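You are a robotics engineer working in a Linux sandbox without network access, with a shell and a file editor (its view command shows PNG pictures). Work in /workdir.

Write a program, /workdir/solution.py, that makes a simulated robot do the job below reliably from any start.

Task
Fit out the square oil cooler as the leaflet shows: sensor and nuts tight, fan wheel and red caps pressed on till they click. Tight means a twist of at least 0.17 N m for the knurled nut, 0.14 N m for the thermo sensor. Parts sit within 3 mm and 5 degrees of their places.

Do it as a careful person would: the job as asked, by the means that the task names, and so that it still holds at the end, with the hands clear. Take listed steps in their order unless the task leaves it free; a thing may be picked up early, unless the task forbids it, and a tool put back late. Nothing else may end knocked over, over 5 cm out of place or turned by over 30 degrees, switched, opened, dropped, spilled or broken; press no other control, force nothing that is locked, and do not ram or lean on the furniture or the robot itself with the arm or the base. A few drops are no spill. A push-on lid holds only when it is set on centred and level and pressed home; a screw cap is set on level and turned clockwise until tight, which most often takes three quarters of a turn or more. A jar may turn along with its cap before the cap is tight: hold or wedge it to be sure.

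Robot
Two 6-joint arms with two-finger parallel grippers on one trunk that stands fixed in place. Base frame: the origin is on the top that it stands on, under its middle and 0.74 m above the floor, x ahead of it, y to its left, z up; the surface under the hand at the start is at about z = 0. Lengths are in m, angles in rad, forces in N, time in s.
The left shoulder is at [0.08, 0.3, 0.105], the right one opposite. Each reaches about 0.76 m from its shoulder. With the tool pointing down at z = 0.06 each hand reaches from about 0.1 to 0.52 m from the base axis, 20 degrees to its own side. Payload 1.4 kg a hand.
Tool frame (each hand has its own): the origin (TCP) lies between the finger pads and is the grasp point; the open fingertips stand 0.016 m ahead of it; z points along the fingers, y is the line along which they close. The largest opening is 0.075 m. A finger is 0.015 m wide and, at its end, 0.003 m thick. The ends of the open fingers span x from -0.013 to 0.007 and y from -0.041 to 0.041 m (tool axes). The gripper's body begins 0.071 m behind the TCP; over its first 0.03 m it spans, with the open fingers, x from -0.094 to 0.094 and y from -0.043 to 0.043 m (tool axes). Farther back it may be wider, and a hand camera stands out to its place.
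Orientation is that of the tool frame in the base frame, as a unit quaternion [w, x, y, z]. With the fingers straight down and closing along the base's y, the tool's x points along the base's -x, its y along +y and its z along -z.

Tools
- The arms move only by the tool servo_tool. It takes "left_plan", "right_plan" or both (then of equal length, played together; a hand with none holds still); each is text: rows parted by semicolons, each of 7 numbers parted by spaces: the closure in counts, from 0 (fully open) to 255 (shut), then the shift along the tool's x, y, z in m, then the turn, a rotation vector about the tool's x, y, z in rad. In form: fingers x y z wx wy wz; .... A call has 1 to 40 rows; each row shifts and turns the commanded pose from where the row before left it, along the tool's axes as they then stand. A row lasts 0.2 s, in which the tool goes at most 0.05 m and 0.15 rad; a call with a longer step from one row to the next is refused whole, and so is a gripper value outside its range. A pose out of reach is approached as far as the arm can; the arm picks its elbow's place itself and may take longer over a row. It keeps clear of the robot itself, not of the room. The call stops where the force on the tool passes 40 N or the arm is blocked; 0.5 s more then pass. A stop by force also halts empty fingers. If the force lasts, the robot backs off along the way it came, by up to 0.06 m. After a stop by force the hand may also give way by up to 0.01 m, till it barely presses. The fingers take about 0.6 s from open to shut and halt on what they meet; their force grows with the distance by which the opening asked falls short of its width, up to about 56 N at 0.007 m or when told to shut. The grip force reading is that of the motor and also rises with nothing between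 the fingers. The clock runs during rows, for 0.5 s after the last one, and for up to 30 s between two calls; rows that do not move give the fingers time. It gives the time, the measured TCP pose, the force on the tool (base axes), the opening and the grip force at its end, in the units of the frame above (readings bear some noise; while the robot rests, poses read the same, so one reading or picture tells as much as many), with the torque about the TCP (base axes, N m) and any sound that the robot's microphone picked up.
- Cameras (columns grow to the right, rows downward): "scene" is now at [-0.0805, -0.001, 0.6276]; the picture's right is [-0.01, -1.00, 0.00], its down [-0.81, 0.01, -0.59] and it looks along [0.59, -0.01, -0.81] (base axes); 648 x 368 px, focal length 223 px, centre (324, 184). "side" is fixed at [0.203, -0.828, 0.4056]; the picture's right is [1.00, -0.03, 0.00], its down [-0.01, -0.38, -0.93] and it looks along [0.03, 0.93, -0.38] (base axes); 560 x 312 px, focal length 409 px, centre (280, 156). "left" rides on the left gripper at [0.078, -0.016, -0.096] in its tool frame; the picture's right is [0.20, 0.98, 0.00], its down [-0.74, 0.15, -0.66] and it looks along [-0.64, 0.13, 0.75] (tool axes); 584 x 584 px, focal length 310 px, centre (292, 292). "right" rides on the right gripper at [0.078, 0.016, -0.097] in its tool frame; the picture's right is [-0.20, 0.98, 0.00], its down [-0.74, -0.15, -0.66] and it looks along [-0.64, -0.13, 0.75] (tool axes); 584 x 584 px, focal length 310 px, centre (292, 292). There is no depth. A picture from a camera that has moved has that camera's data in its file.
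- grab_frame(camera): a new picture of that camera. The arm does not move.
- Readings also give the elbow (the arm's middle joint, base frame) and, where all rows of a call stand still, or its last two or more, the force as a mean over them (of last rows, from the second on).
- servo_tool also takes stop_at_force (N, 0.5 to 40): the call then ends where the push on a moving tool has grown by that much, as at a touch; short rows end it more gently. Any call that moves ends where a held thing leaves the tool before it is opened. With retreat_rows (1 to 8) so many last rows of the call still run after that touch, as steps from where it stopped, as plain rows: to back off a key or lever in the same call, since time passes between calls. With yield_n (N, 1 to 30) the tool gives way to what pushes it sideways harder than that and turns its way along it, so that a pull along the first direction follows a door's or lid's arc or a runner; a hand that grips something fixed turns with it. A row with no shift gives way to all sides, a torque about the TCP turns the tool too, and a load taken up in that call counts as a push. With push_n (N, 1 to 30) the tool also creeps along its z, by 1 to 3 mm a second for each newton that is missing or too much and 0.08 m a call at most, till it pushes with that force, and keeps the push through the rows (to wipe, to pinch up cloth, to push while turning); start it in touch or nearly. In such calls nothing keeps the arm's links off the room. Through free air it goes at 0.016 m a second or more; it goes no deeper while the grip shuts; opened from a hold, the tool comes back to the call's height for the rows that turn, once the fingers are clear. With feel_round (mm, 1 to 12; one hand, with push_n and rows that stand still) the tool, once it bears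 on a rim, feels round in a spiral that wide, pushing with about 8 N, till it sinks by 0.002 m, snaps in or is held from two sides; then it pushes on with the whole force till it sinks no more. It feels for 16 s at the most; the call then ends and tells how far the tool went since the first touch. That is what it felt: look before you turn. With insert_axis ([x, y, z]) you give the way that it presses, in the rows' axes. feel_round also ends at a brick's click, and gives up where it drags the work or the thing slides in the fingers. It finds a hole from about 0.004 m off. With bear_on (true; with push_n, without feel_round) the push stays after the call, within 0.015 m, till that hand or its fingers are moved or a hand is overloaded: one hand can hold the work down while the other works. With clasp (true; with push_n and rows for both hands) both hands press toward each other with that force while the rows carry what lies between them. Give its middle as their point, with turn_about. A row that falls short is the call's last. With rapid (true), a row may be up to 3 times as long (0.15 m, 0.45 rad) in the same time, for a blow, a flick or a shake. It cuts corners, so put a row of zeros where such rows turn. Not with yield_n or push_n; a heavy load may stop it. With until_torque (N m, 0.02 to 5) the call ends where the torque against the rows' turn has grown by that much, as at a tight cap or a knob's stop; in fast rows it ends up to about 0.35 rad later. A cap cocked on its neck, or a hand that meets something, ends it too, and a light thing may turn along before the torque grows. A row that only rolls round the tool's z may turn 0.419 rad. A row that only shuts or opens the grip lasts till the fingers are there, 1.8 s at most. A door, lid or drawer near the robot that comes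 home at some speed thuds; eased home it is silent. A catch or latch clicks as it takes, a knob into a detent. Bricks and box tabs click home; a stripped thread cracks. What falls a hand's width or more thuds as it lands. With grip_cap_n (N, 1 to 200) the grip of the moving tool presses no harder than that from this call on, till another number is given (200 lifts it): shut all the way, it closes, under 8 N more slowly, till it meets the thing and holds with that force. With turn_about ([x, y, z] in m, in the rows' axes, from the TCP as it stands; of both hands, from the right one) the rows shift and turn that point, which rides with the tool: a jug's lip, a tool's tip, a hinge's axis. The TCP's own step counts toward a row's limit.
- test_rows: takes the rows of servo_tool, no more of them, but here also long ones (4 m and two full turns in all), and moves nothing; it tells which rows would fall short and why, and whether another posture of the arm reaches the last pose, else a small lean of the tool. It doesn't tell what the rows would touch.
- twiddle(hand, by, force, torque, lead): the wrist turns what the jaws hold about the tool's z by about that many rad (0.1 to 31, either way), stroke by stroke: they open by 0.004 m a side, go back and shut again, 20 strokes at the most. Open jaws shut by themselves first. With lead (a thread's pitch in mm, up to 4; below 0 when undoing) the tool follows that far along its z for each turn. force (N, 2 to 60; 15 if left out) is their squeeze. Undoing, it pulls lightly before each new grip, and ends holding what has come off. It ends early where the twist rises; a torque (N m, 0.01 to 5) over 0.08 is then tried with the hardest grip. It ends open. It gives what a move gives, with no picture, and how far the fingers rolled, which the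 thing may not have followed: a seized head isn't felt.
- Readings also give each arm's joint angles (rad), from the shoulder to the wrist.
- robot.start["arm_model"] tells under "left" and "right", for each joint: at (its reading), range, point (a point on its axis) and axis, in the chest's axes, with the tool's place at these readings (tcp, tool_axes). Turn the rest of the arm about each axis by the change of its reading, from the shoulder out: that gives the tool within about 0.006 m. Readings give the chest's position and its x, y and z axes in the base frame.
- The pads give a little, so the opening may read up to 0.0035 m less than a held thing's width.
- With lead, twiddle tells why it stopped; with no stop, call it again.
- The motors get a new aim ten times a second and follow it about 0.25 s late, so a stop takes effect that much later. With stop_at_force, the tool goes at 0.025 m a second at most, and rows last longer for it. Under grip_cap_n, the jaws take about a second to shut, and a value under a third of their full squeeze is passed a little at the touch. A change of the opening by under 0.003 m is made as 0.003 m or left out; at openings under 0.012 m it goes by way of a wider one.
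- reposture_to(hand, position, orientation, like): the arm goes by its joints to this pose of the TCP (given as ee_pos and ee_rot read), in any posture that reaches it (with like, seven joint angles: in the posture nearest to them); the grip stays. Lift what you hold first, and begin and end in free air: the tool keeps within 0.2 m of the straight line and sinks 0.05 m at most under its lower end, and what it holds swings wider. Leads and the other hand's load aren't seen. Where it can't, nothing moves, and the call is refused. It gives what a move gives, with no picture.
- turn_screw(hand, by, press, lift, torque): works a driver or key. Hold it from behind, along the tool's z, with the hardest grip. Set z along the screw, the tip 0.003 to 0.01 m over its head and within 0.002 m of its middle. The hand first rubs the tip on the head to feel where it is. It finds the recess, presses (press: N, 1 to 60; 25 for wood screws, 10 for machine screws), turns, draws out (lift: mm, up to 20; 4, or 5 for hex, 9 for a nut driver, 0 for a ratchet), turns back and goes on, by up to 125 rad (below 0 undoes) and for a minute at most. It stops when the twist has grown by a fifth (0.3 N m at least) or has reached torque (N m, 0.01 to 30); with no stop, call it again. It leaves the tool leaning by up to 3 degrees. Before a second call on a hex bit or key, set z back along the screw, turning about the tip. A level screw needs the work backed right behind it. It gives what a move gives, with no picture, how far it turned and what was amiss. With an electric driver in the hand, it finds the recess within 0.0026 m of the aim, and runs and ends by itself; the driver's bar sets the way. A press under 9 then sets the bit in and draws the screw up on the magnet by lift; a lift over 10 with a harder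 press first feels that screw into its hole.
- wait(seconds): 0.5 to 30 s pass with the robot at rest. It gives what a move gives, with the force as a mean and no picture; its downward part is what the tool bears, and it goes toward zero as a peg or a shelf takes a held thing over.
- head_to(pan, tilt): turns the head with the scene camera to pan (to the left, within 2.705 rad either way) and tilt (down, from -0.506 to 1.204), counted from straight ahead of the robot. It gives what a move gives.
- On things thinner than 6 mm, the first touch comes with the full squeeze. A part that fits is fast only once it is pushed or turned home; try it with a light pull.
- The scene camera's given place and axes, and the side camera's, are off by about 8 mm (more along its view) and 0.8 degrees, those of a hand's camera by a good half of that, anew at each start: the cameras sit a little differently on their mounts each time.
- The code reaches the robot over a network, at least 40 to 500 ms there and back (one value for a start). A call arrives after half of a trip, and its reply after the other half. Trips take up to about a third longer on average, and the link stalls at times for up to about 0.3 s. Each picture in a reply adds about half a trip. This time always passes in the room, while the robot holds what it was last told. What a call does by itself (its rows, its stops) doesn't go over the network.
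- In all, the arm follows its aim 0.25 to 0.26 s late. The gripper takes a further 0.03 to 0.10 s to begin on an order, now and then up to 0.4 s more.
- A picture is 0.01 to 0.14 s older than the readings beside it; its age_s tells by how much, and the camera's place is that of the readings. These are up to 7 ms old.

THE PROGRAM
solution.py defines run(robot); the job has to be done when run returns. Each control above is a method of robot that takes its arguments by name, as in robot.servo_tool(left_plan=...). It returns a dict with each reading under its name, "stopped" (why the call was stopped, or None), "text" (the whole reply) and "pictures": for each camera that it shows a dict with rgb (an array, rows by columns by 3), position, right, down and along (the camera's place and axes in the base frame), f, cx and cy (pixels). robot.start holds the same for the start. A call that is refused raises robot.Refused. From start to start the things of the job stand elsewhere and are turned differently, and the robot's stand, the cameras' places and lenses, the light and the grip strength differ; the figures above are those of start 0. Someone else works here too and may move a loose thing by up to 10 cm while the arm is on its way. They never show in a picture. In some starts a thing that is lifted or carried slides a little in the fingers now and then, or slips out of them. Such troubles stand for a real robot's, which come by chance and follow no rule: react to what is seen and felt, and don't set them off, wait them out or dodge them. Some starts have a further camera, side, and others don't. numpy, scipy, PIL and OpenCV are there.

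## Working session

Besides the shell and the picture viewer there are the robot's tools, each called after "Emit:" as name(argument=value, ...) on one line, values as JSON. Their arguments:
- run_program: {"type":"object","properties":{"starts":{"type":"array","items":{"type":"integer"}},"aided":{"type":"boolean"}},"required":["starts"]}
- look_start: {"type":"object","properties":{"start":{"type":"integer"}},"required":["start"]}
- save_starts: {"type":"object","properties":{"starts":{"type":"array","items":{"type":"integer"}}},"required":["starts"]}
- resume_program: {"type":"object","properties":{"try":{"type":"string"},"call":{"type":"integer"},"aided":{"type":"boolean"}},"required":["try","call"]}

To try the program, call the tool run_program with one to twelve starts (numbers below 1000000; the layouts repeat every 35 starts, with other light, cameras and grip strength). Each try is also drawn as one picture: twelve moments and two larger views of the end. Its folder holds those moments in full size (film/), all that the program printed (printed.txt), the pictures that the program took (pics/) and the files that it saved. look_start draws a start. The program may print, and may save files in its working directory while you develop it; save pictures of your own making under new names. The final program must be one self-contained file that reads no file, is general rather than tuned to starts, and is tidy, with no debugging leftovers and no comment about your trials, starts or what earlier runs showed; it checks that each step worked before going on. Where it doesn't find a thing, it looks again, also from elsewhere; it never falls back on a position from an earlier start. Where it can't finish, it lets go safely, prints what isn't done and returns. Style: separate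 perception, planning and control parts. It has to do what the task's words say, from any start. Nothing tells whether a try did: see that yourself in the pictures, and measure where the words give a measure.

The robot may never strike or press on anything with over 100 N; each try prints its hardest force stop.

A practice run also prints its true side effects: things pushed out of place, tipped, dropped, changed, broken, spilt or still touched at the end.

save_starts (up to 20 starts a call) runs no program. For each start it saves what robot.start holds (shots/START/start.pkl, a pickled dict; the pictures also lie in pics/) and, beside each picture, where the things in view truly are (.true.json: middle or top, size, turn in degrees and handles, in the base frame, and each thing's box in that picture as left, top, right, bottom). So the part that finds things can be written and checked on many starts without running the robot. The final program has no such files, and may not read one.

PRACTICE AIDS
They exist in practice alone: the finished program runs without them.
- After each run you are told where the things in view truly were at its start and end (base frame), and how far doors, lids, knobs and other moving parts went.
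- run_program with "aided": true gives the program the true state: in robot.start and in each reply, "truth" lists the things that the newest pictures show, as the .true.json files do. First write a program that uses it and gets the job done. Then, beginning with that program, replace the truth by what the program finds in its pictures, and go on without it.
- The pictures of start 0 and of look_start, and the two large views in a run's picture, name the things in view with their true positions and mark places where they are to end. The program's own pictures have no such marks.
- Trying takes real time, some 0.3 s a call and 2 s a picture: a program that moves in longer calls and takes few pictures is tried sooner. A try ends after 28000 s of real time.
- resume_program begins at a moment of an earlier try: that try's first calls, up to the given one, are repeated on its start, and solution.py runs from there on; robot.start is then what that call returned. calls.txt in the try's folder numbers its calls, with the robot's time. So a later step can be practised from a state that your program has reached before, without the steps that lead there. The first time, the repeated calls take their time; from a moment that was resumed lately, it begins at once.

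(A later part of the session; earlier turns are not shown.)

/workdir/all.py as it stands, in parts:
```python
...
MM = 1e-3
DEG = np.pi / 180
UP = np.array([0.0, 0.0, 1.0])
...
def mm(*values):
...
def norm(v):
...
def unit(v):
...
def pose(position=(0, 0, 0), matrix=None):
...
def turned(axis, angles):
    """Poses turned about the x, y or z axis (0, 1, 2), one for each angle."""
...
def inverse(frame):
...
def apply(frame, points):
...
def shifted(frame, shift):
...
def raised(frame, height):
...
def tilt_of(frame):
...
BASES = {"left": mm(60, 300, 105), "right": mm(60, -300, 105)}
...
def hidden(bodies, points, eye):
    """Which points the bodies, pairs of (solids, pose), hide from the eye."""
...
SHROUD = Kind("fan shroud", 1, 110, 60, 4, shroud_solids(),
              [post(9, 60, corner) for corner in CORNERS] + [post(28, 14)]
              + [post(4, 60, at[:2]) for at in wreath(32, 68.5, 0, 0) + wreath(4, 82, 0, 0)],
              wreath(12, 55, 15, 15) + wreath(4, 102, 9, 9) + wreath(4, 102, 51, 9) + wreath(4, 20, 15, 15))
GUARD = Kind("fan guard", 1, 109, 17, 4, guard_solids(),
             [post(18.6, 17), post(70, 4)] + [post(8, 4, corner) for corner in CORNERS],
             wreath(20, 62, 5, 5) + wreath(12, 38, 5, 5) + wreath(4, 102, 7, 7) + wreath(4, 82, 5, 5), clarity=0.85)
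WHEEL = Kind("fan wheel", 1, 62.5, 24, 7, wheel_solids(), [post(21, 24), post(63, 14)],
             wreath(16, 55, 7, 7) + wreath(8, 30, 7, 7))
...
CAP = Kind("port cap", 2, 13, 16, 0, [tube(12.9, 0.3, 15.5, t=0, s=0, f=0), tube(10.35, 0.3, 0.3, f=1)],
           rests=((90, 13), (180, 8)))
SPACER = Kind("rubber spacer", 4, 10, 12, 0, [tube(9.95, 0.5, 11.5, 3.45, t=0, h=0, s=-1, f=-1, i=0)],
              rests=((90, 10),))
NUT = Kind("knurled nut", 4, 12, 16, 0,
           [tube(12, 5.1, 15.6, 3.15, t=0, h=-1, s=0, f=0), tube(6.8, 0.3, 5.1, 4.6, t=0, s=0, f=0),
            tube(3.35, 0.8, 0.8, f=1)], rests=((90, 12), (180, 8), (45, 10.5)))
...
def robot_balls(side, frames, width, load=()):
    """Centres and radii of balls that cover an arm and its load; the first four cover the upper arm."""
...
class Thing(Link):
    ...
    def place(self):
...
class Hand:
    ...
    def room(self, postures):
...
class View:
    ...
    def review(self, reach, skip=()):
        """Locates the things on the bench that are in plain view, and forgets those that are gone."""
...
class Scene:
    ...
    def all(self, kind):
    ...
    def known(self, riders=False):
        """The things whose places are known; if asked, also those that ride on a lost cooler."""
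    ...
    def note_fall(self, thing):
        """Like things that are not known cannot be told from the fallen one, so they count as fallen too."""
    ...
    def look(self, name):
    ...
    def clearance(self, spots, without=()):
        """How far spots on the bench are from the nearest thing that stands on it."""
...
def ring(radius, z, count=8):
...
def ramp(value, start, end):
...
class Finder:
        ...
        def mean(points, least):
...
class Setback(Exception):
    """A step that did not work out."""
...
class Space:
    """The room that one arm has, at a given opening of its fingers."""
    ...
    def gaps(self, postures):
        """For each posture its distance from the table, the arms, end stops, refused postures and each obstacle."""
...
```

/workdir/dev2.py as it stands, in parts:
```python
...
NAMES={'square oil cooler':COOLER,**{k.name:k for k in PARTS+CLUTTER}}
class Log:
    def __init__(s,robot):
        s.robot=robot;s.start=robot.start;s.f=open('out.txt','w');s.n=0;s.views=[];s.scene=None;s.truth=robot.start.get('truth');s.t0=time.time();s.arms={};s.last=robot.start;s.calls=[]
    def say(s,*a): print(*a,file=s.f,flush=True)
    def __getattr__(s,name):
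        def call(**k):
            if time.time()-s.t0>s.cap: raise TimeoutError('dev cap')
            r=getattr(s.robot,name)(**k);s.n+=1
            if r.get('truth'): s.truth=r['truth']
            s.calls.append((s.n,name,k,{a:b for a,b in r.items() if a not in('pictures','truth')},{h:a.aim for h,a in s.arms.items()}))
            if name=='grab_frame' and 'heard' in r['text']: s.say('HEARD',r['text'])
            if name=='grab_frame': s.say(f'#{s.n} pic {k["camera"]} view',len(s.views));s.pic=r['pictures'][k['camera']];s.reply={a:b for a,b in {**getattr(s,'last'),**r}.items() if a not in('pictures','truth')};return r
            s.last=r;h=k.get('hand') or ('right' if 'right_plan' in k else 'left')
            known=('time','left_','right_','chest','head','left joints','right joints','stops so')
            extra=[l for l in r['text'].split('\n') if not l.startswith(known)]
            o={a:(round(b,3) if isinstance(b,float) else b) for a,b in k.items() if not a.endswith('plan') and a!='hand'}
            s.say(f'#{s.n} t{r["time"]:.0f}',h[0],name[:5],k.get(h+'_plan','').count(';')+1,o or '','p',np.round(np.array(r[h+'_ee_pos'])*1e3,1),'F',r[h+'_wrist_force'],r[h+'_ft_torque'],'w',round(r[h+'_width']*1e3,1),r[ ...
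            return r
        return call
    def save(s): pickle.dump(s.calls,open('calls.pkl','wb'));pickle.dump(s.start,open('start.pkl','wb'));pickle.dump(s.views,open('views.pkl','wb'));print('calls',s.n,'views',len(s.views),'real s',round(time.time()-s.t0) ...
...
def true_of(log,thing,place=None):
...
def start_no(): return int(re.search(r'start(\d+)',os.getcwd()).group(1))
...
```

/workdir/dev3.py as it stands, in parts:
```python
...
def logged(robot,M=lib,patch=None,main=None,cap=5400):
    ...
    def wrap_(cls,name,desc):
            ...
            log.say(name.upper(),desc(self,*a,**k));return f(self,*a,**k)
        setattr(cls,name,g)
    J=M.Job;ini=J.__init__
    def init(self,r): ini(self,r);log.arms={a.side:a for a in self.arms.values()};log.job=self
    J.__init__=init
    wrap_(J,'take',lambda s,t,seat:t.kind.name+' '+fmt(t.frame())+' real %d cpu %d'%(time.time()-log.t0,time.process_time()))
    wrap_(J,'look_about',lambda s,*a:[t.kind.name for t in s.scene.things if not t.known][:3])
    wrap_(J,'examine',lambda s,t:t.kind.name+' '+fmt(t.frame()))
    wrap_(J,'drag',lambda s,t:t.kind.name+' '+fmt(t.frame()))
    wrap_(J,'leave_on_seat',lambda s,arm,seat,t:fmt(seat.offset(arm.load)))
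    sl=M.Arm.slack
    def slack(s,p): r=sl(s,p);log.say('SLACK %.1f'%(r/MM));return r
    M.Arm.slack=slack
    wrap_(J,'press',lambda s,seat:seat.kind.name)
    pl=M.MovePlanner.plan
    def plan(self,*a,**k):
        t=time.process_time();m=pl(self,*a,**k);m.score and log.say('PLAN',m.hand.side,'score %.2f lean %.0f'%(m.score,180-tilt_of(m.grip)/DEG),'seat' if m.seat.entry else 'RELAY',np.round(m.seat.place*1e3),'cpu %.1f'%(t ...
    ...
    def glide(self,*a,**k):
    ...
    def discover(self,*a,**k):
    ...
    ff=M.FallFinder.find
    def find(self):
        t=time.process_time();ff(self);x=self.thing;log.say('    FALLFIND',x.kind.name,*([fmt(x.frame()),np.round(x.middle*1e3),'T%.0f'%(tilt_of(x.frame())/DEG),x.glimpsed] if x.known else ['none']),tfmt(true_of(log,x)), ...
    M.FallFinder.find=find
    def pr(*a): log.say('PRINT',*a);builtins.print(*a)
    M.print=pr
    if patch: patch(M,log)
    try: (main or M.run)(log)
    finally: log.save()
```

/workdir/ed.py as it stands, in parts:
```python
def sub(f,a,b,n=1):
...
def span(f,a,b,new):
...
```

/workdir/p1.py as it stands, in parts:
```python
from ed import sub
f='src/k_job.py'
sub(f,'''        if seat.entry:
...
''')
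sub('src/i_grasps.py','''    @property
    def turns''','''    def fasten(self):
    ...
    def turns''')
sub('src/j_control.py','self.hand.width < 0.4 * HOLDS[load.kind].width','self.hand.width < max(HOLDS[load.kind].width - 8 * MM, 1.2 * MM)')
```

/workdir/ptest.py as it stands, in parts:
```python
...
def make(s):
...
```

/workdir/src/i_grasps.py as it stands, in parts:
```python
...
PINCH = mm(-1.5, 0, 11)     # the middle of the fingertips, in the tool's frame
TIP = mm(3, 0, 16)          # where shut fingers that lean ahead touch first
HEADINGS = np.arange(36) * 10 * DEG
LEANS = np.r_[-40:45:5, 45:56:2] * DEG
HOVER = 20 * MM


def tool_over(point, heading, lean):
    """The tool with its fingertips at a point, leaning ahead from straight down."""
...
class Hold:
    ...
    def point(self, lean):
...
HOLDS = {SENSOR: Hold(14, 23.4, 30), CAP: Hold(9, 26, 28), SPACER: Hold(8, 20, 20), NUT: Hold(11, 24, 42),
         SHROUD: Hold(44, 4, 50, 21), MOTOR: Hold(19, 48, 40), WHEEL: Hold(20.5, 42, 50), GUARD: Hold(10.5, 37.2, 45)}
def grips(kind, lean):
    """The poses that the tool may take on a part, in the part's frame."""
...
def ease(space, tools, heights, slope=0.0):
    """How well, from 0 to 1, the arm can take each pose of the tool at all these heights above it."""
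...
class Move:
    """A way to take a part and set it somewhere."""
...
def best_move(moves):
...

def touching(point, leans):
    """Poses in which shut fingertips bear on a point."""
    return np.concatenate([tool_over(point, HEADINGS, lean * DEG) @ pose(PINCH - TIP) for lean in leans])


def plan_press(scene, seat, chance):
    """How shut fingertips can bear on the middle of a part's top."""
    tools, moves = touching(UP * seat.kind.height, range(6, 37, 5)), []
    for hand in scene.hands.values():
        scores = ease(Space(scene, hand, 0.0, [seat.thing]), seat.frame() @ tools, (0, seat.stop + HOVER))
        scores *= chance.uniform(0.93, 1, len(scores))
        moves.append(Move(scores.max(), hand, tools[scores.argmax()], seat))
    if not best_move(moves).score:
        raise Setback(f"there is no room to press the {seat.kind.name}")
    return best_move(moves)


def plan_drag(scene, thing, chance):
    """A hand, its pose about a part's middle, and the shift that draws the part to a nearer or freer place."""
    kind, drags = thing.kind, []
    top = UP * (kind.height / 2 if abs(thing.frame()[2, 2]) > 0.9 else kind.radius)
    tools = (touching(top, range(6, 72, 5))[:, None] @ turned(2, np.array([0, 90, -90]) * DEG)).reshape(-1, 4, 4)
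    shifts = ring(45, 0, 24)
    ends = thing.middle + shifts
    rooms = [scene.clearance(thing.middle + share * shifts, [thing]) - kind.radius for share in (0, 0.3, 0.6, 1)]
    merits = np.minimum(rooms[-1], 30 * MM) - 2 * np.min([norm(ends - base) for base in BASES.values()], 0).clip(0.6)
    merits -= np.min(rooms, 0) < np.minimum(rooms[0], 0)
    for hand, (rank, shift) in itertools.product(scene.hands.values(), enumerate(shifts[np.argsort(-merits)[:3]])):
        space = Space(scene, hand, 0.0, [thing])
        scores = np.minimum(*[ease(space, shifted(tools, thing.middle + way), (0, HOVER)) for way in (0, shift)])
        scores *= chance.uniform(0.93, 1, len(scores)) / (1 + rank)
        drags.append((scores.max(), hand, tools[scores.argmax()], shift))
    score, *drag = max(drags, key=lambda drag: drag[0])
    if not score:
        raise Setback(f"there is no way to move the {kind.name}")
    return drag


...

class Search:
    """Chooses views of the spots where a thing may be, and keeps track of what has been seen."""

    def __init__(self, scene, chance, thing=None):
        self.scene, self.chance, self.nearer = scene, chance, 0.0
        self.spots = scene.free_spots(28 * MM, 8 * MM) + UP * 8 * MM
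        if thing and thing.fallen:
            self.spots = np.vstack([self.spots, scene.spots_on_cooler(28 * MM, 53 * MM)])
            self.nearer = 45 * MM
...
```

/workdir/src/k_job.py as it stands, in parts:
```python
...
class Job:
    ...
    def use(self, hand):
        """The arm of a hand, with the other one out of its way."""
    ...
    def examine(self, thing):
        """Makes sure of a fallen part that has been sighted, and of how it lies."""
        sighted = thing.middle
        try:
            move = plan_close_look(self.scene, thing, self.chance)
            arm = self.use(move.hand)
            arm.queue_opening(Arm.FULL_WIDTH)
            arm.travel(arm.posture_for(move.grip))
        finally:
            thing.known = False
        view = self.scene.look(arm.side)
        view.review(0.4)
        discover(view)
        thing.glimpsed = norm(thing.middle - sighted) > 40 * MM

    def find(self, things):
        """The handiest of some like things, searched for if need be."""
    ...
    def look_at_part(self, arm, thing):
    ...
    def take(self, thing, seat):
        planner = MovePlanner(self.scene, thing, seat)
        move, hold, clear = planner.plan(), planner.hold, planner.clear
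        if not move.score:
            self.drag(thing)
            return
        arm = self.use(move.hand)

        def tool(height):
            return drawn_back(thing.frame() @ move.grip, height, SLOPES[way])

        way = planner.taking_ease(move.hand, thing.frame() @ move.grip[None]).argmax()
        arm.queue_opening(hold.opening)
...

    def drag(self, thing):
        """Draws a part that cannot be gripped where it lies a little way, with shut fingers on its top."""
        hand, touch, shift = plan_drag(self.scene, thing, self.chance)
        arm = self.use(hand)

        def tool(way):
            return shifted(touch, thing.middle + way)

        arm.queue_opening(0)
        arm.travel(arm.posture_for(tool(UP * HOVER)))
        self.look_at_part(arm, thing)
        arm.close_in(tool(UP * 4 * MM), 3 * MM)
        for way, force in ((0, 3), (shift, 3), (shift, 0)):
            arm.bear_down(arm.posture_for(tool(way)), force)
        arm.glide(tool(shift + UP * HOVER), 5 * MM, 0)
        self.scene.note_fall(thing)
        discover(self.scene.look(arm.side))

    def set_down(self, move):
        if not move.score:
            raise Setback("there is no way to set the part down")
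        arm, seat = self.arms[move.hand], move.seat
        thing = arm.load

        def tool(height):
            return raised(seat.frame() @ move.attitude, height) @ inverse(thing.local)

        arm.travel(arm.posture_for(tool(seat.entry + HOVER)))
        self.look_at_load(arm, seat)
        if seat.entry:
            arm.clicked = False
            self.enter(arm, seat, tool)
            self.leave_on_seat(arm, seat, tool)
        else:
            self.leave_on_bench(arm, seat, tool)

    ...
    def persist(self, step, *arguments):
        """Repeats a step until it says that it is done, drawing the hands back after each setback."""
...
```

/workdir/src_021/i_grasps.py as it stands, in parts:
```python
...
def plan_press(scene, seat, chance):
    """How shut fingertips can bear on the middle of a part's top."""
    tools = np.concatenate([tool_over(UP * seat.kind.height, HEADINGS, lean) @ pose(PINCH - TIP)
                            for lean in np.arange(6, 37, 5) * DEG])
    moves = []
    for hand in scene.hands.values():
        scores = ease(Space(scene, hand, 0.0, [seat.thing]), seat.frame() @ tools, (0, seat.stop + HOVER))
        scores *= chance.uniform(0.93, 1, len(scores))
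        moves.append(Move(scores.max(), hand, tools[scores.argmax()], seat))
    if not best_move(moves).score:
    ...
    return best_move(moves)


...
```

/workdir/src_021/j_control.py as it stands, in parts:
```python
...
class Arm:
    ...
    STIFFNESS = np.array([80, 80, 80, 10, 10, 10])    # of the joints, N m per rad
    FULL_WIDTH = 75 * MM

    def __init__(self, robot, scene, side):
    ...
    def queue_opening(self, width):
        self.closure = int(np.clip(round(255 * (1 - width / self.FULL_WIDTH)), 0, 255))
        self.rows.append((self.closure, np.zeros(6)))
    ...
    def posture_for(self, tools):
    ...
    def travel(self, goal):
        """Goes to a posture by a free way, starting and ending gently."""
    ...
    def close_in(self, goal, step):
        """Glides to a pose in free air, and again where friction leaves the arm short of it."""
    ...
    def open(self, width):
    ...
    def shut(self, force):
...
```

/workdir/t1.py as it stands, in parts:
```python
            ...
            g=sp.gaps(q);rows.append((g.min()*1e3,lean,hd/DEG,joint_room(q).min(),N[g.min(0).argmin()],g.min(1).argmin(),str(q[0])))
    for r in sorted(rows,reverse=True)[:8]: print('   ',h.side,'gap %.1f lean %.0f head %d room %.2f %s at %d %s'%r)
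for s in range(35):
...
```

```bash
cd /workdir && python3 - <<'E'
from ed import *
span('src/i_grasps.py','def touching(','def plan_press(','')
sub('src/i_grasps.py','''    tools, moves = touching(UP * seat.kind.height, range(6, 37, 5)), []
''','''    tools = np.concatenate([tool_over(UP * seat.kind.height, HEADINGS, lean) @ pose(PINCH - TIP)
                            for lean in np.arange(6, 37, 5) * DEG])
    moves = []
''')
span('src/i_grasps.py','def plan_drag(','class Search:','''class TowPlanner:
    """Plans how a part that cannot be lifted from where it lies is slid to a nearer or freer place.

    Any rough pinch will do for that. Rolled over, the hand can lean farther, and so reach farther.
    """

    def __init__(self, scene, thing):
        self.scene, self.thing, self.kind = scene, thing, thing.kind
        self.opening = max(HOLDS[self.kind].opening, thing.tipped * self.kind.height + 12 * MM)
        if self.kind is WHEEL:
            self.opening = 16 * MM

    def pinches(self):
        thing, leans, rolls = self.thing, np.r_[-40:45:10, 45:70:2] * DEG, (0, 12, -12, 20, -20, 27, -27)
        if self.kind is WHEEL:
            blade = [tool_over(mm(55, 12, 15), np.arange(170, 216, 5) * DEG, lean) for lean in leans[leans > 1]]
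            tools, rolls = turned(2, np.arange(7)[:, None] * 2 * np.pi / 7) @ np.concatenate(blade), (90, -90)
        else:
            tools = np.concatenate([grips(self.kind, lean) for lean in leans])
        tools = tools.reshape(-1, 1, 4, 4) @ pose(PINCH) @ turned(2, np.array(rolls) * DEG) @ pose(-PINCH)
        frame = pose(thing.middle - HOLDS[self.kind].point(0)) if thing.tipped else thing.frame()
        return frame @ tools.reshape(-1, 4, 4)

    @staticmethod
    def short_of(tools, distance):
        """The way in. The more the hand leans, the more level it comes."""
        out, way = tools.copy(), tools[..., :3, 2].copy()
        way[..., 2] **= 3
        out[..., :3, 3] -= distance * unit(way)
        return out

    def shifts(self):
        middle, shifts = self.thing.middle, np.vstack([ring(length, 0, 24) for length in (30, 55, 80)])
        rooms = [self.scene.clearance(middle + share * shifts, [self.thing]) - self.kind.radius
                 for share in np.linspace(0, 1, 8)]
        away = np.min([norm(middle + shifts - base) for base in BASES.values()], 0)
        merits = np.minimum(rooms[-1], 40 * MM) - np.abs(away - 0.4) * ramp(away, 0.2, 0.7)
        merits -= np.min(rooms, 0) < np.minimum(rooms[0], 3 * MM)
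        return shifts[np.argsort(-merits)[:12]]

    def plan(self, chance):
        """A hand, its grip in the part's frame, and the shift."""
        tows = []
        for hand in self.scene.hands.values():
            space, tools = Space(self.scene, hand, self.opening, [self.thing], 0.0), self.pinches()
            scores = np.minimum(ease(space, tools, (0,)), ease(space, self.short_of(tools, HOVER), (0, HOVER)))
            scores *= chance.uniform(0.93, 1, len(scores)) / (0.3 + np.abs(tools[:, 2, 1]))
            best = np.argsort(-scores)[:200]
            for rank, shift in enumerate(self.shifts()):
                table = np.minimum(scores[best], ease(space, shifted(tools[best], shift), (0, HOVER))) / (3 + rank)
                tows.append((table.max(), hand, inverse(self.thing.frame()) @ tools[best[table.argmax()]], shift))
        score, *tow = max(tows, key=lambda tow: tow[0])
        if not score:
            raise Setback(f"there is no way to move the {self.kind.name}")
        return tow


def plan_close_look(scene, thing, chance):
    """A hand, and a pose in which its camera sees a thing from near by and from well above."""
    attitudes = np.concatenate([tool_over(thing.middle, HEADINGS[::2], lean * DEG) for lean in range(-40, 61, 10)])
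    in_view = [unit(np.array([0, -above, 1])) * (distance + thing.kind.radius)
               for above in (0.2, 0.5) for distance in (0.14, 0.17, 0.21, 0.26)]
    points = thing.middle + ring(thing.kind.radius / MM, 0)
    covers = [(other.kind.solids, other.frame()) for other in scene.known()
              if other.kind.height > 30 * MM and other is not thing]
    moves = []
    for hand in scene.hands.values():
        tools = np.concatenate([attitudes @ pose(PINCH - point) for point in apply(hand.camera.local, in_view)])
        sights = (tools @ hand.camera.local)[:, :3, 3] - thing.middle
        scores = (np.minimum(ease(Space(scene, hand, FULL_WIDTH, margin=10 * MM), tools, (0, -10 * MM)), 0.2)
                  * ramp(unit(sights)[:, 2], 0.1, 0.8) / norm(sights) * chance.uniform(0.7, 1, len(tools)))
        moves += [Move(scores[i] * (1.05 - hidden(covers, points, thing.middle + sights[i]).mean()) ** 2,
                       hand, tools[i]) for i in np.argsort(-scores)[:150]]
    if not best_move(moves).score:
        raise Setback(f"there is no room to look at the {thing.kind.name}")
    return best_move(moves)


''')
sub('src/i_grasps.py','HOVER = 20 * MM\n','HOVER = 20 * MM\nFULL_WIDTH = 75 * MM\n')
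sub('src/j_control.py','    FULL_WIDTH = 75 * MM\n','')
sub('src/j_control.py','self.FULL_WIDTH','FULL_WIDTH',0)
sub('src/k_job.py','Arm.FULL_WIDTH','FULL_WIDTH',0)
sub('src/k_job.py','self.drag(thing)','self.tow(thing)')
span('src/k_job.py','    def drag(self','    def set_down(','''    def tow(self, thing):
        planner = TowPlanner(self.scene, thing)
        hand, grip, shift = planner.plan(self.chance)
        arm = self.use(hand)

        def tool(distance, way):
            return shifted(planner.short_of(thing.frame() @ grip, distance), way)

        arm.queue_opening(planner.opening)
        arm.travel(arm.posture_for(tool(HOVER, UP * HOVER)))
        self.look_at_part(arm, thing)
        arm.close_in(tool(HOVER, 0), 3 * MM)
        arm.close_in(tool(0, -1.5 * MM * UP), 2 * MM)
        arm.shut(20)
        arm.glide(tool(0, shift + 2 * MM * UP), 4 * MM, 0)
        arm.open(planner.opening)
        arm.glide(tool(HOVER, shift), 4 * MM, 0)
        arm.glide(tool(HOVER, shift + UP * HOVER))
        thing.local = shifted(thing.local, shift)
        self.scene.note_fall(thing)
        discover(self.scene.look(arm.side))

''')
sub('dev3.py',"wrap_(J,'drag'","wrap_(J,'tow'")
E
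cat > t4.py <<'E'
from ptest import *
rng=np.random.default_rng(0)
for s,k in((26,WHEEL),(28,NUT),(25,SPACER),(1,GUARD),(2,SHROUD),(0,CAP)):
    sc=make(s);t=max([t for t in sc.all(k) if t.known],key=lambda t:min(norm(t.place-b) for b in BASES.values()));t0=time.time()
    try:
        h,g,sh=TowPlanner(sc,t).plan(rng);T=t.frame()@g;print(s,k.name,t.place,h.side,'lean',180-tilt_of(T)/DEG,'yz',T[2,1],sh*1e3,h.posture_for(T),time.time()-t0)
    except Setback as e: print(s,e)
    t0=time.time();m=plan_close_look(sc,t,rng);c=m.grip@m.hand.camera.local;print('  look',m.hand.side,(c[:3,3]-t.middle)*1e3,apply(inverse(c),t.middle),time.time()-t0)
E
python3 lint.py | tail -1; python3 t4.py
```

```text
long [959, 1438, 1589, 1677, 1887] lines 2511
26 fan wheel [0.62 0.82 0.  ] left lean 59.0 yz 0.8571673007021124 [-79.32 -10.44   0.  ] [ 0.82  1.13 -0.62  0.07 -0.33  1.79] 0.2936980724334717
  look left [-130.84 -259.27  140.23] [ 0.   -0.14  0.29] 0.48680567741394043
28 there is no way to move the knurled nut
  look right [-191.13  -57.46   97.23] [-0.  -0.1  0.2] 0.5489108562469482
25 rubber spacer [ 0.69 -0.14  0.  ] right lean 45.0 yz -0.14701576646519848 [-79.32 -10.44   0.  ] [ 0.3   1.11 -0.85  0.54 -0.17 -0.03] 0.90789794921875
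  look right [-135.06    7.02   64.88] [-0.   -0.07  0.13] 0.5118682384490967
1 fan guard [ 0.27 -0.24  0.  ] right lean 0.0 yz 5.559780123493432e-17 [ -7.18 -54.53   0.  ] [0.25 0.04 0.63 0.9  0.   0.23] 2.4099857807159424
  look right [-69.38  75.06 227.06] [-0.   -0.11  0.22] 0.4908568859100342
2 fan shroud [0.17 0.5  0.  ] left lean 0.0 yz 4.188538737676992e-17 [43.63 33.48  0.  ] [ 1.35 -0.09  0.61  1.05  0.01  0.09] 0.9002063274383545
  look left [ 12.34  19.12 248.96] [ 0.   -0.11  0.22] 0.34636569023132324
0 port cap [ 0.19 -0.04  0.  ] left lean 0.0 yz 5.559780123493432e-17 [-48.7  -63.47   0.  ] [-1.21  0.55 -0.05  1.06 -0.01  0.15] 3.002819776535034
  look left [ 86.23   8.04 126.13] [ 0.   -0.07  0.14] 0.8589880466461182
```

```bash
cd /workdir && cat > t5.py <<'E'
from ptest import *
sc=make(28);t=max([t for t in sc.all(NUT) if t.known],key=lambda t:t.place[0]);p=TowPlanner(sc,t);print([l.place for l in sc.all(LEAFLET)],sc.clearance(t.place,[t]));print(p.shifts()[:,:2].T*1e3)
for h in sc.hands.values():
    T=p.pinches();q=h.posture_for(T);ok=h.room(q)>.03;g=Space(sc,h,p.opening,[t]).gaps(q[ok]);o=np.argsort(-g.min(1))[:6];print(h.side,ok.sum())
    for i in o: print(' lean %.0f yz %.2f'%(180-tilt_of(T[ok][i])/DEG,T[ok][i][2,1]),q[ok][i],g[i,:4]*1e3,g[i,4:].min()*1e3,g[i].argmin())
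E
python3 t5.py; python3 show.py 022_start28 7,8,9,10,11,12 .5 >/dev/null 2>&1; grep -n -A30 "^DRAG" runs/022_start28/out.txt | grep "pic\|DRAG\|EXAM" | head
```

```text
[array([0.54, 0.3 , 0.  ]), array([ 0.5 , -0.36,  0.  ])] 0.03900000000000009
[[-79.32 -79.32 -73.91 -73.91 -54.53 -63.47 -54.53 -48.7  -50.81 -50.81 -30.61 -43.63]
 [-10.44  10.44 -30.61  30.61  -7.18 -48.7    7.18 -63.47 -21.05  21.05 -73.91 -33.48]]
left 505
 lean 59 yz -0.39 [-0.47  1.1  -0.68  0.21  0.48 -0.8 ] [ -1.89 330.66 239.42 280.7 ] -6.076052784919739 23
 lean 57 yz -0.29 [-0.44  1.09 -0.68  0.2   0.3  -0.56] [ -2.29 344.22 238.57 282.41] -6.379447877407074 14
 lean 61 yz -0.40 [-0.47  1.08 -0.61  0.12  0.5  -0.78] [ -6.63 329.75 241.16 315.47] -3.2473690807819366 0
 lean 55 yz 0.00 [-0.42  1.12 -0.77  0.27  0.14 -0.11] [ -6.49 348.81 236.58 239.12] -6.895901635289192 14
 lean 57 yz -0.17 [-0.44  1.1  -0.72  0.23  0.31 -0.43] [ -6.99 341.03 238.09 262.81] -5.980178713798523 0
 lean 59 yz -0.29 [-0.44  1.06 -0.6   0.12  0.31 -0.55] [ -7.14 343.49 240.25 320.13] -6.628356873989105 0
right 209
 lean 59 yz 0.39 [ 0.5   1.27 -1.    0.29 -0.19  0.59] [ -1.89 316.73 236.31 122.1 ] 17.857832834124565 0
 lean 59 yz 0.39 [ 0.46  1.27 -1.    0.27 -0.01  0.48] [ -1.89 334.15 236.35 121.21] 19.992630928754807 0
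 lean 59 yz 0.39 [ 0.43  1.37 -1.2   0.38  0.18  0.37] [ -1.89 351.96 233.66  23.49] 14.103442430496216 0
 lean 59 yz 0.39 [ 0.54  1.37 -1.21  0.43 -0.37  0.72] [ -1.89 298.77 233.18  25.39] -6.300935987383127 14
 lean 61 yz 0.40 [ 0.55  1.28 -1.    0.27 -0.38  0.7 ] [ -6.63 297.9  237.38 124.73] -5.074411630630493 0
 lean 61 yz 0.40 [ 0.51  1.22 -0.88  0.17 -0.19  0.59] [ -6.63 316.77 238.79 184.31] 17.857404425740242 0
75:DRAG knurled nut (695.8 37.5 -0.0 | tilt -0.0 -0.0 yaw 0.0)
79-#21 pic right view 9
92-#29 pic right view 10
94-EXAMINE knurled nut (695.8 35.4 5.1 | tilt -38.3 14.8 yaw 158.5)
96-#31 pic right view 11
101-#34 pic left view 12
130:DRAG knurled nut (700.9 41.8 4.7 | tilt -39.8 15.4 yaw 158.7)
132-#45 pic right view 16
147-#54 pic right view 17
149-EXAMINE knurled nut (697.1 37.1 12.5 | tilt -55.2 -15.3 yaw -164.8)
```

```bash
cd /workdir && python3 - <<'E'
from ed import *
sub('src/i_grasps.py','(0, 12, -12, 20, -20, 27, -27)','(0, 12, -12, 22, -22, 32, -32)')
sub('src/i_grasps.py','mm(55, 12, 15)','mm(55, 12, 12)')
sub('src/i_grasps.py','return frame @ tools.reshape(-1, 4, 4)','return raised(frame, 3 * MM) @ tools.reshape(-1, 4, 4)')
sub('src/k_job.py','''        arm.close_in(tool(HOVER, 0), 3 * MM)
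        arm.close_in(tool(0, -1.5 * MM * UP), 2 * MM)
        arm.shut(20)
        arm.glide(tool(0, shift + 2 * MM * UP), 4 * MM, 0)
''','''        for distance in (HOVER, 0):
            arm.close_in(tool(distance, -4 * MM * UP), 2.5 * MM)
        arm.shut(20)
        arm.glide(tool(0, shift), 4 * MM, 0)
''')
E
python3 t4.py | head -4
cat > solution.py <<'E'
import sys; sys.path.insert(0,'/workdir')
import dev3,dev2
from dev2 import *
def main(log):
    s=start_no();job=Job(log);job.persist(job.survey);sc=job.scene
    far=lambda k:max([t for t in sc.all(k) if t.known],key=lambda t:min(norm(t.place-b) for b in BASES.values()))
    log.say('UNKNOWN',[t.kind.name for t in sc.things if not t.known])
    if s==1:
        arm=job.use(sc.hands['right']);arm.queue_opening(.03);T=lambda h:tool_over(mm(620,-150,h),15*DEG,65*DEG)
        arm.travel(arm.posture_for(T(70)));sc.look('right').review(.5)
        for h in range(52,10,-4):
            arm.glide(T(h),2*MM);c,r=robot_balls('right',arm.hand.frames,.03);print(h,np.round(arm.lag()*1e3,1),'gap %.1f'%((c[:,2]-r)[4:].min()*1e3),arm.hand.force)
            if arm.lag()[2]>.008: break
        arm.glide(T(70));return
    for t in [far({26:WHEEL,28:NUT,25:NUT}[s%35])]:
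        def step():
            x=job.find([t]);a=true_of(log,x);job.tow(x);x=job.find([t]);b=true_of(log,x)
            print(x.kind.name,a and a['centre'],'->',b and (b['centre'],b['tilt']));return True
        job.persist(step)
def run(robot): dev3.logged(robot,main=main,cap=400)
E
sed -i "s/raise TimeoutError('dev cap')/raise DevCap()/" dev2.py; python3 - <<'E'
from ed import *
sub('dev2.py','class Log:','class DevCap(BaseException): pass\nclass Log:')
sub('dev3.py','''    finally: log.save()''','''    except DevCap: print('DEV CAP')
    finally: log.save()''')
E
```

```text
26 fan wheel [0.62 0.82 0.  ] left lean 59.0 yz 0.8571673007021124 [-79.32 -10.44   0.  ] [ 0.82  1.13 -0.62  0.07 -0.33  1.79] 0.28324222564697266
  look left [-130.84 -259.27  140.23] [ 0.   -0.14  0.29] 0.4693279266357422
28 there is no way to move the knurled nut
  look right [-191.13  -57.46   97.23] [-0.  -0.1  0.2] 0.5155577659606934
```

Emit:
run_program(starts=[26,28,61,63,1], aided=true)

```text
start 26: the program ran to its end; ended at 73 s after 29 calls; force stops 0; side effects: none; picture: runs/023_start26/film.png
truly, at the start (base frame, m): square oil cooler middle [0.244, 0.529, 0.069], turned -179.0 degrees; fan shroud middle [0.192, 0.779, 0.03], turned -77.0 degrees; fan motor middle [0.461, 0.655, 0.02], turned -106.0 degrees; fan guard middle [0.262, 0.171, 0.009], turned 91.0 degrees; rubber spacer middle [0.492, 0.561, 0.006], turned -111.0 degrees; rubber spacer middle [0.47, 0.473, 0.006], turned 108.0 degrees; rubber spacer middle [0.343, 0.294, 0.006], turned 125.0 degrees; rubber spacer middle [0.613, 0.134, 0.006], turned -144.0 degrees; fan wheel middle [0.62, 0.821, 0.012], turned 7.0 degrees; knurled nut middle [0.416, 0.142, 0.008], turned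 -105.0 degrees; knurled nut middle [0.458, 0.285, 0.008], turned 180.0 degrees; knurled nut middle [0.405, 0.288, 0.008], turned -121.0 degrees; knurled nut middle [0.478, 0.165, 0.008], turned 112.0 degrees; port cap middle [0.457, 0.738, 0.008], turned -23.0 degrees; port cap middle [0.458, 0.388, 0.008], turned -32.0 degrees; thermo sensor middle [0.393, 0.384, 0.018], turned -135.0 degrees
truly, at the end (base frame, m): square oil cooler middle [0.241, 0.525, 0.069], turned -180.0 degrees; fan shroud middle [0.192, 0.779, 0.03], turned -77.0 degrees; fan motor middle [0.461, 0.655, 0.02], turned -106.0 degrees; fan guard middle [0.262, 0.171, 0.009], turned 91.0 degrees; rubber spacer middle [0.47, 0.473, 0.006], turned 108.0 degrees; rubber spacer middle [0.343, 0.294, 0.006], turned 125.0 degrees; rubber spacer middle [0.613, 0.134, 0.006], turned -144.0 degrees; fan wheel middle [0.549, 0.813, 0.012], turned -5.0 degrees; knurled nut middle [0.416, 0.142, 0.008], turned -105.0 degrees; knurled nut middle [0.458, 0.285, 0.008], turned 180.0 degrees; knurled nut middle [0.405, 0.288, 0.008], turned -121.0 degrees; knurled nut middle [0.478, 0.165, 0.008], turned 112.0 degrees; port cap middle [0.457, 0.738, 0.008], turned -23.0 degrees; port cap middle [0.458, 0.388, 0.008], turned -32.0 degrees; thermo sensor middle [0.393, 0.384, 0.018], turned -135.0 degrees; leaflet middle [0.639, 0.447, 0.133], turned -90.0 degrees
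fan wheel [0.62, 0.821, 0.012] -> ([0.549, 0.813, 0.012], 0)
calls 29 views 10 real s 90

start 28: the program ran to its end; ended at 61 s after 29 calls; force stops 0; side effects: none; picture: runs/023_start28/film.png
truly, at the start (base frame, m): square oil cooler middle [0.276, 0.296, 0.069], turned -84.0 degrees; fan shroud middle [0.171, 0.552, 0.03], turned 5.0 degrees; fan motor middle [0.428, 0.433, 0.02], turned 144.0 degrees; fan guard middle [0.214, 0.017, 0.009], turned 137.0 degrees; rubber spacer middle [0.433, 0.237, 0.006], turned 4.0 degrees; rubber spacer middle [0.488, 0.187, 0.006], turned -129.0 degrees; rubber spacer middle [0.41, 0.095, 0.006], turned -117.0 degrees; rubber spacer middle [0.451, 0.031, 0.006], turned -12.0 degrees; fan wheel middle [0.563, 0.643, 0.012], turned 22.0 degrees; knurled nut middle [0.4, 0.047, 0.008], turned -96.0 degrees; knurled nut middle [0.465, -0.017, 0.008], turned 108.0 degrees; knurled nut middle [0.448, -0.119, 0.008], turned 112.0 degrees; knurled nut middle [0.696, 0.039, 0.008], turned 176.0 degrees; port cap middle [0.492, 0.295, 0.008], turned 53.0 degrees; port cap middle [0.366, 0.507, 0.008], turned -103.0 degrees; thermo sensor middle [0.496, 0.074, 0.018], turned -174.0 degrees
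truly, at the end (base frame, m): square oil cooler middle [0.276, 0.296, 0.069], turned -84.0 degrees; fan shroud middle [0.171, 0.552, 0.03], turned 5.0 degrees; fan motor middle [0.428, 0.433, 0.02], turned 144.0 degrees; fan guard middle [0.214, 0.017, 0.009], turned 137.0 degrees; rubber spacer middle [0.433, 0.237, 0.006], turned 4.0 degrees; rubber spacer middle [0.488, 0.187, 0.006], turned -129.0 degrees; rubber spacer middle [0.41, 0.095, 0.006], turned -117.0 degrees; rubber spacer middle [0.451, 0.031, 0.006], turned -12.0 degrees; fan wheel middle [0.563, 0.643, 0.012], turned 22.0 degrees; knurled nut middle [0.4, 0.047, 0.008], turned -96.0 degrees; knurled nut middle [0.465, -0.017, 0.008], turned 108.0 degrees; knurled nut middle [0.448, -0.119, 0.008], turned 112.0 degrees; knurled nut middle [0.696, 0.039, 0.008], turned 176.0 degrees; port cap middle [0.492, 0.295, 0.008], turned 53.0 degrees; port cap middle [0.366, 0.507, 0.008], turned -103.0 degrees; thermo sensor middle [0.496, 0.074, 0.018], turned -174.0 degrees
Setback: there is no way to move the knurled nut.
Setback: there is no way to move the knurled nut.
Setback: there is no way to move the knurled nut.
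Setback: there is no way to move the knurled nut.
Setback: there is no way to move the knurled nut.
Setback: there is no way to move the knurled nut.
Setback: there is no way to move the knurled nut.
calls 29 views 9 real s 79

start 61: the simulator could not run this start; take another

start 63: the program ran to its end; ended at 45 s after 23 calls; force stops 0; side effects: none; picture: runs/023_start63/film.png
truly, at the start (base frame, m): square oil cooler middle [0.276, 0.296, 0.069], turned -84.0 degrees; fan shroud middle [0.171, 0.552, 0.03], turned 5.0 degrees; fan motor middle [0.428, 0.433, 0.02], turned 144.0 degrees; fan guard middle [0.214, 0.017, 0.009], turned 137.0 degrees; rubber spacer middle [0.433, 0.237, 0.006], turned 4.0 degrees; rubber spacer middle [0.488, 0.187, 0.006], turned -129.0 degrees; rubber spacer middle [0.41, 0.095, 0.006], turned -117.0 degrees; rubber spacer middle [0.451, 0.031, 0.006], turned -12.0 degrees; fan wheel middle [0.563, 0.643, 0.012], turned 22.0 degrees; knurled nut middle [0.4, 0.047, 0.008], turned -96.0 degrees; knurled nut middle [0.465, -0.017, 0.008], turned 108.0 degrees; knurled nut middle [0.448, -0.119, 0.008], turned 112.0 degrees; knurled nut middle [0.696, 0.039, 0.008], turned 176.0 degrees; port cap middle [0.492, 0.295, 0.008], turned 53.0 degrees; port cap middle [0.366, 0.507, 0.008], turned -103.0 degrees; thermo sensor middle [0.496, 0.074, 0.018], turned -174.0 degrees
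truly, at the end (base frame, m): square oil cooler middle [0.276, 0.296, 0.069], turned -84.0 degrees; fan shroud middle [0.171, 0.552, 0.03], turned 5.0 degrees; fan motor middle [0.428, 0.433, 0.02], turned 144.0 degrees; fan guard middle [0.214, 0.017, 0.009], turned 137.0 degrees; rubber spacer middle [0.488, 0.187, 0.006], turned -129.0 degrees; rubber spacer middle [0.41, 0.095, 0.006], turned -117.0 degrees; rubber spacer middle [0.451, 0.031, 0.006], turned -12.0 degrees; fan wheel middle [0.563, 0.643, 0.012], turned 22.0 degrees; knurled nut middle [0.4, 0.047, 0.008], turned -96.0 degrees; knurled nut middle [0.465, -0.017, 0.008], turned 108.0 degrees; knurled nut middle [0.448, -0.119, 0.008], turned 112.0 degrees; knurled nut middle [0.696, 0.039, 0.008], turned 176.0 degrees; port cap middle [0.492, 0.295, 0.008], turned 53.0 degrees; port cap middle [0.366, 0.507, 0.008], turned -103.0 degrees; thermo sensor middle [0.496, 0.074, 0.018], turned -174.0 degrees; scrap tray middle [0.3, -0.21, 0.013], turned -90.0 degrees
Setback: there is no way to move the knurled nut.
Setback: there is no way to move the knurled nut.
Setback: there is no way to move the knurled nut.
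Setback: there is no way to move the knurled nut.
Setback: there is no way to move the knurled nut.
Setback: there is no way to move the knurled nut.
Setback: there is no way to move the knurled nut.
calls 23 views 6 real s 61

start 1: the program ran to its end; ended at 61 s after 24 calls; force stops 0; side effects: none; picture: runs/023_start1/film.png
truly, at the start (base frame, m): square oil cooler middle [0.246, 0.086, 0.069], turned 98.0 degrees; fan shroud middle [0.303, 0.39, 0.03], turned -91.0 degrees; fan motor middle [0.47, 0.257, 0.02], turned 43.0 degrees; fan guard middle [0.268, -0.236, 0.009], turned -2.0 degrees; rubber spacer middle [0.382, 0.135, 0.006], turned -169.0 degrees; rubber spacer middle [0.283, -0.12, 0.006], turned -97.0 degrees; rubber spacer middle [0.64, -0.232, 0.006], turned -155.0 degrees; rubber spacer middle [0.395, 0.018, 0.006], turned 116.0 degrees; fan wheel middle [0.551, 0.426, 0.012], turned -47.0 degrees; knurled nut middle [0.555, -0.173, 0.008], turned -30.0 degrees; knurled nut middle [0.417, -0.117, 0.008], turned 164.0 degrees; knurled nut middle [0.479, -0.16, 0.008], turned -39.0 degrees; knurled nut middle [0.413, -0.234, 0.008], turned -175.0 degrees; port cap middle [0.475, 0.008, 0.008], turned 128.0 degrees; port cap middle [0.485, 0.167, 0.008], turned 96.0 degrees; thermo sensor middle [0.453, 0.093, 0.018], turned -76.0 degrees
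truly, at the end (base frame, m): square oil cooler middle [0.246, 0.086, 0.069], turned 98.0 degrees; fan shroud middle [0.303, 0.39, 0.03], turned -91.0 degrees; fan motor middle [0.47, 0.257, 0.02], turned 43.0 degrees; fan guard middle [0.268, -0.236, 0.009], turned -2.0 degrees; rubber spacer middle [0.382, 0.135, 0.006], turned -169.0 degrees; rubber spacer middle [0.283, -0.12, 0.006], turned -97.0 degrees; rubber spacer middle [0.64, -0.232, 0.006], turned -155.0 degrees; rubber spacer middle [0.395, 0.018, 0.006], turned 116.0 degrees; fan wheel middle [0.551, 0.426, 0.012], turned -47.0 degrees; knurled nut middle [0.555, -0.173, 0.008], turned -30.0 degrees; knurled nut middle [0.417, -0.117, 0.008], turned 164.0 degrees; knurled nut middle [0.486, -0.152, 0.008], turned -40.0 degrees; knurled nut middle [0.413, -0.234, 0.008], turned -175.0 degrees; port cap middle [0.475, 0.008, 0.008], turned 128.0 degrees; port cap middle [0.485, 0.167, 0.008], turned 96.0 degrees; thermo sensor middle [0.453, 0.093, 0.018], turned -76.0 degrees
52 [0.5 0.5 1.5] gap 10.2 [-0.6  0.3  3.1]
48 [0.9 0.5 5.7] gap 10.0 [-0.6  1.1  3.6]
44 [2.3 1.  7.9] gap 5.2 [0.4 0.3 6.4]
40 [ 2.3  1.3 11.6] gap 4.9 [-1.6 -1.5  9. ]
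calls 24 views 10 real s 71
```

```bash
cd /workdir && ls && wc -l src/*.py && cat solution.py && cat t4.py && cat t5.py
```

```text
__pycache__
all.py
ba0.pkl
ba0.py
cfit.py
col0.py
ctx.sh
dev.py
dev2.py
dev3.py
dims1.pkl
dims1.py
dims10.py
dims2.pkl
dims2.py
dims3.pkl
dims3.py
dims4.py
dims5.py
dims6.py
dims7.py
dims8.py
dims9.py
drops.py
ed.py
estat.py
exp.py
fake.py
fall.py
fing0.py
fing1.py
fl.sh
fmiss.py
fset.pkl
fset.py
fstat.pkl
fstat.py
ftest.py
geval.py
grip0.py
gstat.pkl
gstat.py
gtest.py
held.py
hstat.py
kerr.py
kfit.py
kfit2.py
kfit3.py
kfit4.py
kfit5.py
kget.pkl
kget.py
kin.py
lay.py
leaf.json
lg.sh
lib.py
lint.py
ltest.py
mont.py
p1.py
pics
plot.py
plotlay.py
prof.py
ptest.out
ptest.py
room0.py
room1.py
room2.py
rstat.py
runs
shots
show.py
solution.py
src
src_016
src_019
src_020
src_021
start0
stub_drops.py
t1.py
t2.py
t3.py
t4.py
t5.py
ttest.py
v
wstat.py
   123 src/a_geometry.py
    49 src/a_kinematics.py
   151 src/b_solids.py
   198 src/c_models.py
    25 src/c_robot.py
   223 src/d_tracker.py
   200 src/e_belief.py
   151 src/f_scene.py
   248 src/g_finder.py
   118 src/h_space.py
   414 src/i_grasps.py
   160 src/j_control.py
   451 src/k_job.py
  2511 total
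import sys; sys.path.insert(0,'/workdir')
import dev3,dev2
from dev2 import *
def main(log):
    s=start_no();job=Job(log);job.persist(job.survey);sc=job.scene
    far=lambda k:max([t for t in sc.all(k) if t.known],key=lambda t:min(norm(t.place-b) for b in BASES.values()))
    log.say('UNKNOWN',[t.kind.name for t in sc.things if not t.known])
    if s==1:
        arm=job.use(sc.hands['right']);arm.queue_opening(.03);T=lambda h:tool_over(mm(620,-150,h),15*DEG,65*DEG)
        arm.travel(arm.posture_for(T(70)));sc.look('right').review(.5)
        for h in range(52,10,-4):
            arm.glide(T(h),2*MM);c,r=robot_balls('right',arm.hand.frames,.03);print(h,np.round(arm.lag()*1e3,1),'gap %.1f'%((c[:,2]-r)[4:].min()*1e3),arm.hand.force)
            if arm.lag()[2]>.008: break
        arm.glide(T(70));return
    for t in [far({26:WHEEL,28:NUT,25:NUT}[s%35])]:
        def step():
            x=job.find([t]);a=true_of(log,x);job.tow(x);x=job.find([t]);b=true_of(log,x)
            print(x.kind.name,a and a['centre'],'->',b and (b['centre'],b['tilt']));return True
        job.persist(step)
def run(robot): dev3.logged(robot,main=main,cap=400)
from ptest import *
rng=np.random.default_rng(0)
for s,k in((26,WHEEL),(28,NUT),(25,SPACER),(1,GUARD),(2,SHROUD),(0,CAP)):
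    sc=make(s);t=max([t for t in sc.all(k) if t.known],key=lambda t:min(norm(t.place-b) for b in BASES.values()));t0=time.time()
    try:
        h,g,sh=TowPlanner(sc,t).plan(rng);T=t.frame()@g;print(s,k.name,t.place,h.side,'lean',180-tilt_of(T)/DEG,'yz',T[2,1],sh*1e3,h.posture_for(T),time.time()-t0)
    except Setback as e: print(s,e)
    t0=time.time();m=plan_close_look(sc,t,rng);c=m.grip@m.hand.camera.local;print('  look',m.hand.side,(c[:3,3]-t.middle)*1e3,apply(inverse(c),t.middle),time.time()-t0)
from ptest import *
sc=make(28);t=max([t for t in sc.all(NUT) if t.known],key=lambda t:t.place[0]);p=TowPlanner(sc,t);print([l.place for l in sc.all(LEAFLET)],sc.clearance(t.place,[t]));print(p.shifts()[:,:2].T*1e3)
for h in sc.hands.values():
    T=p.pinches();q=h.posture_for(T);ok=h.room(q)>.03;g=Space(sc,h,p.opening,[t]).gaps(q[ok]);o=np.argsort(-g.min(1))[:6];print(h.side,ok.sum())
    for i in o: print(' lean %.0f yz %.2f'%(180-tilt_of(T[ok][i])/DEG,T[ok][i][2,1]),q[ok][i],g[i,:4]*1e3,g[i,4:].min()*1e3,g[i].argmin())
```

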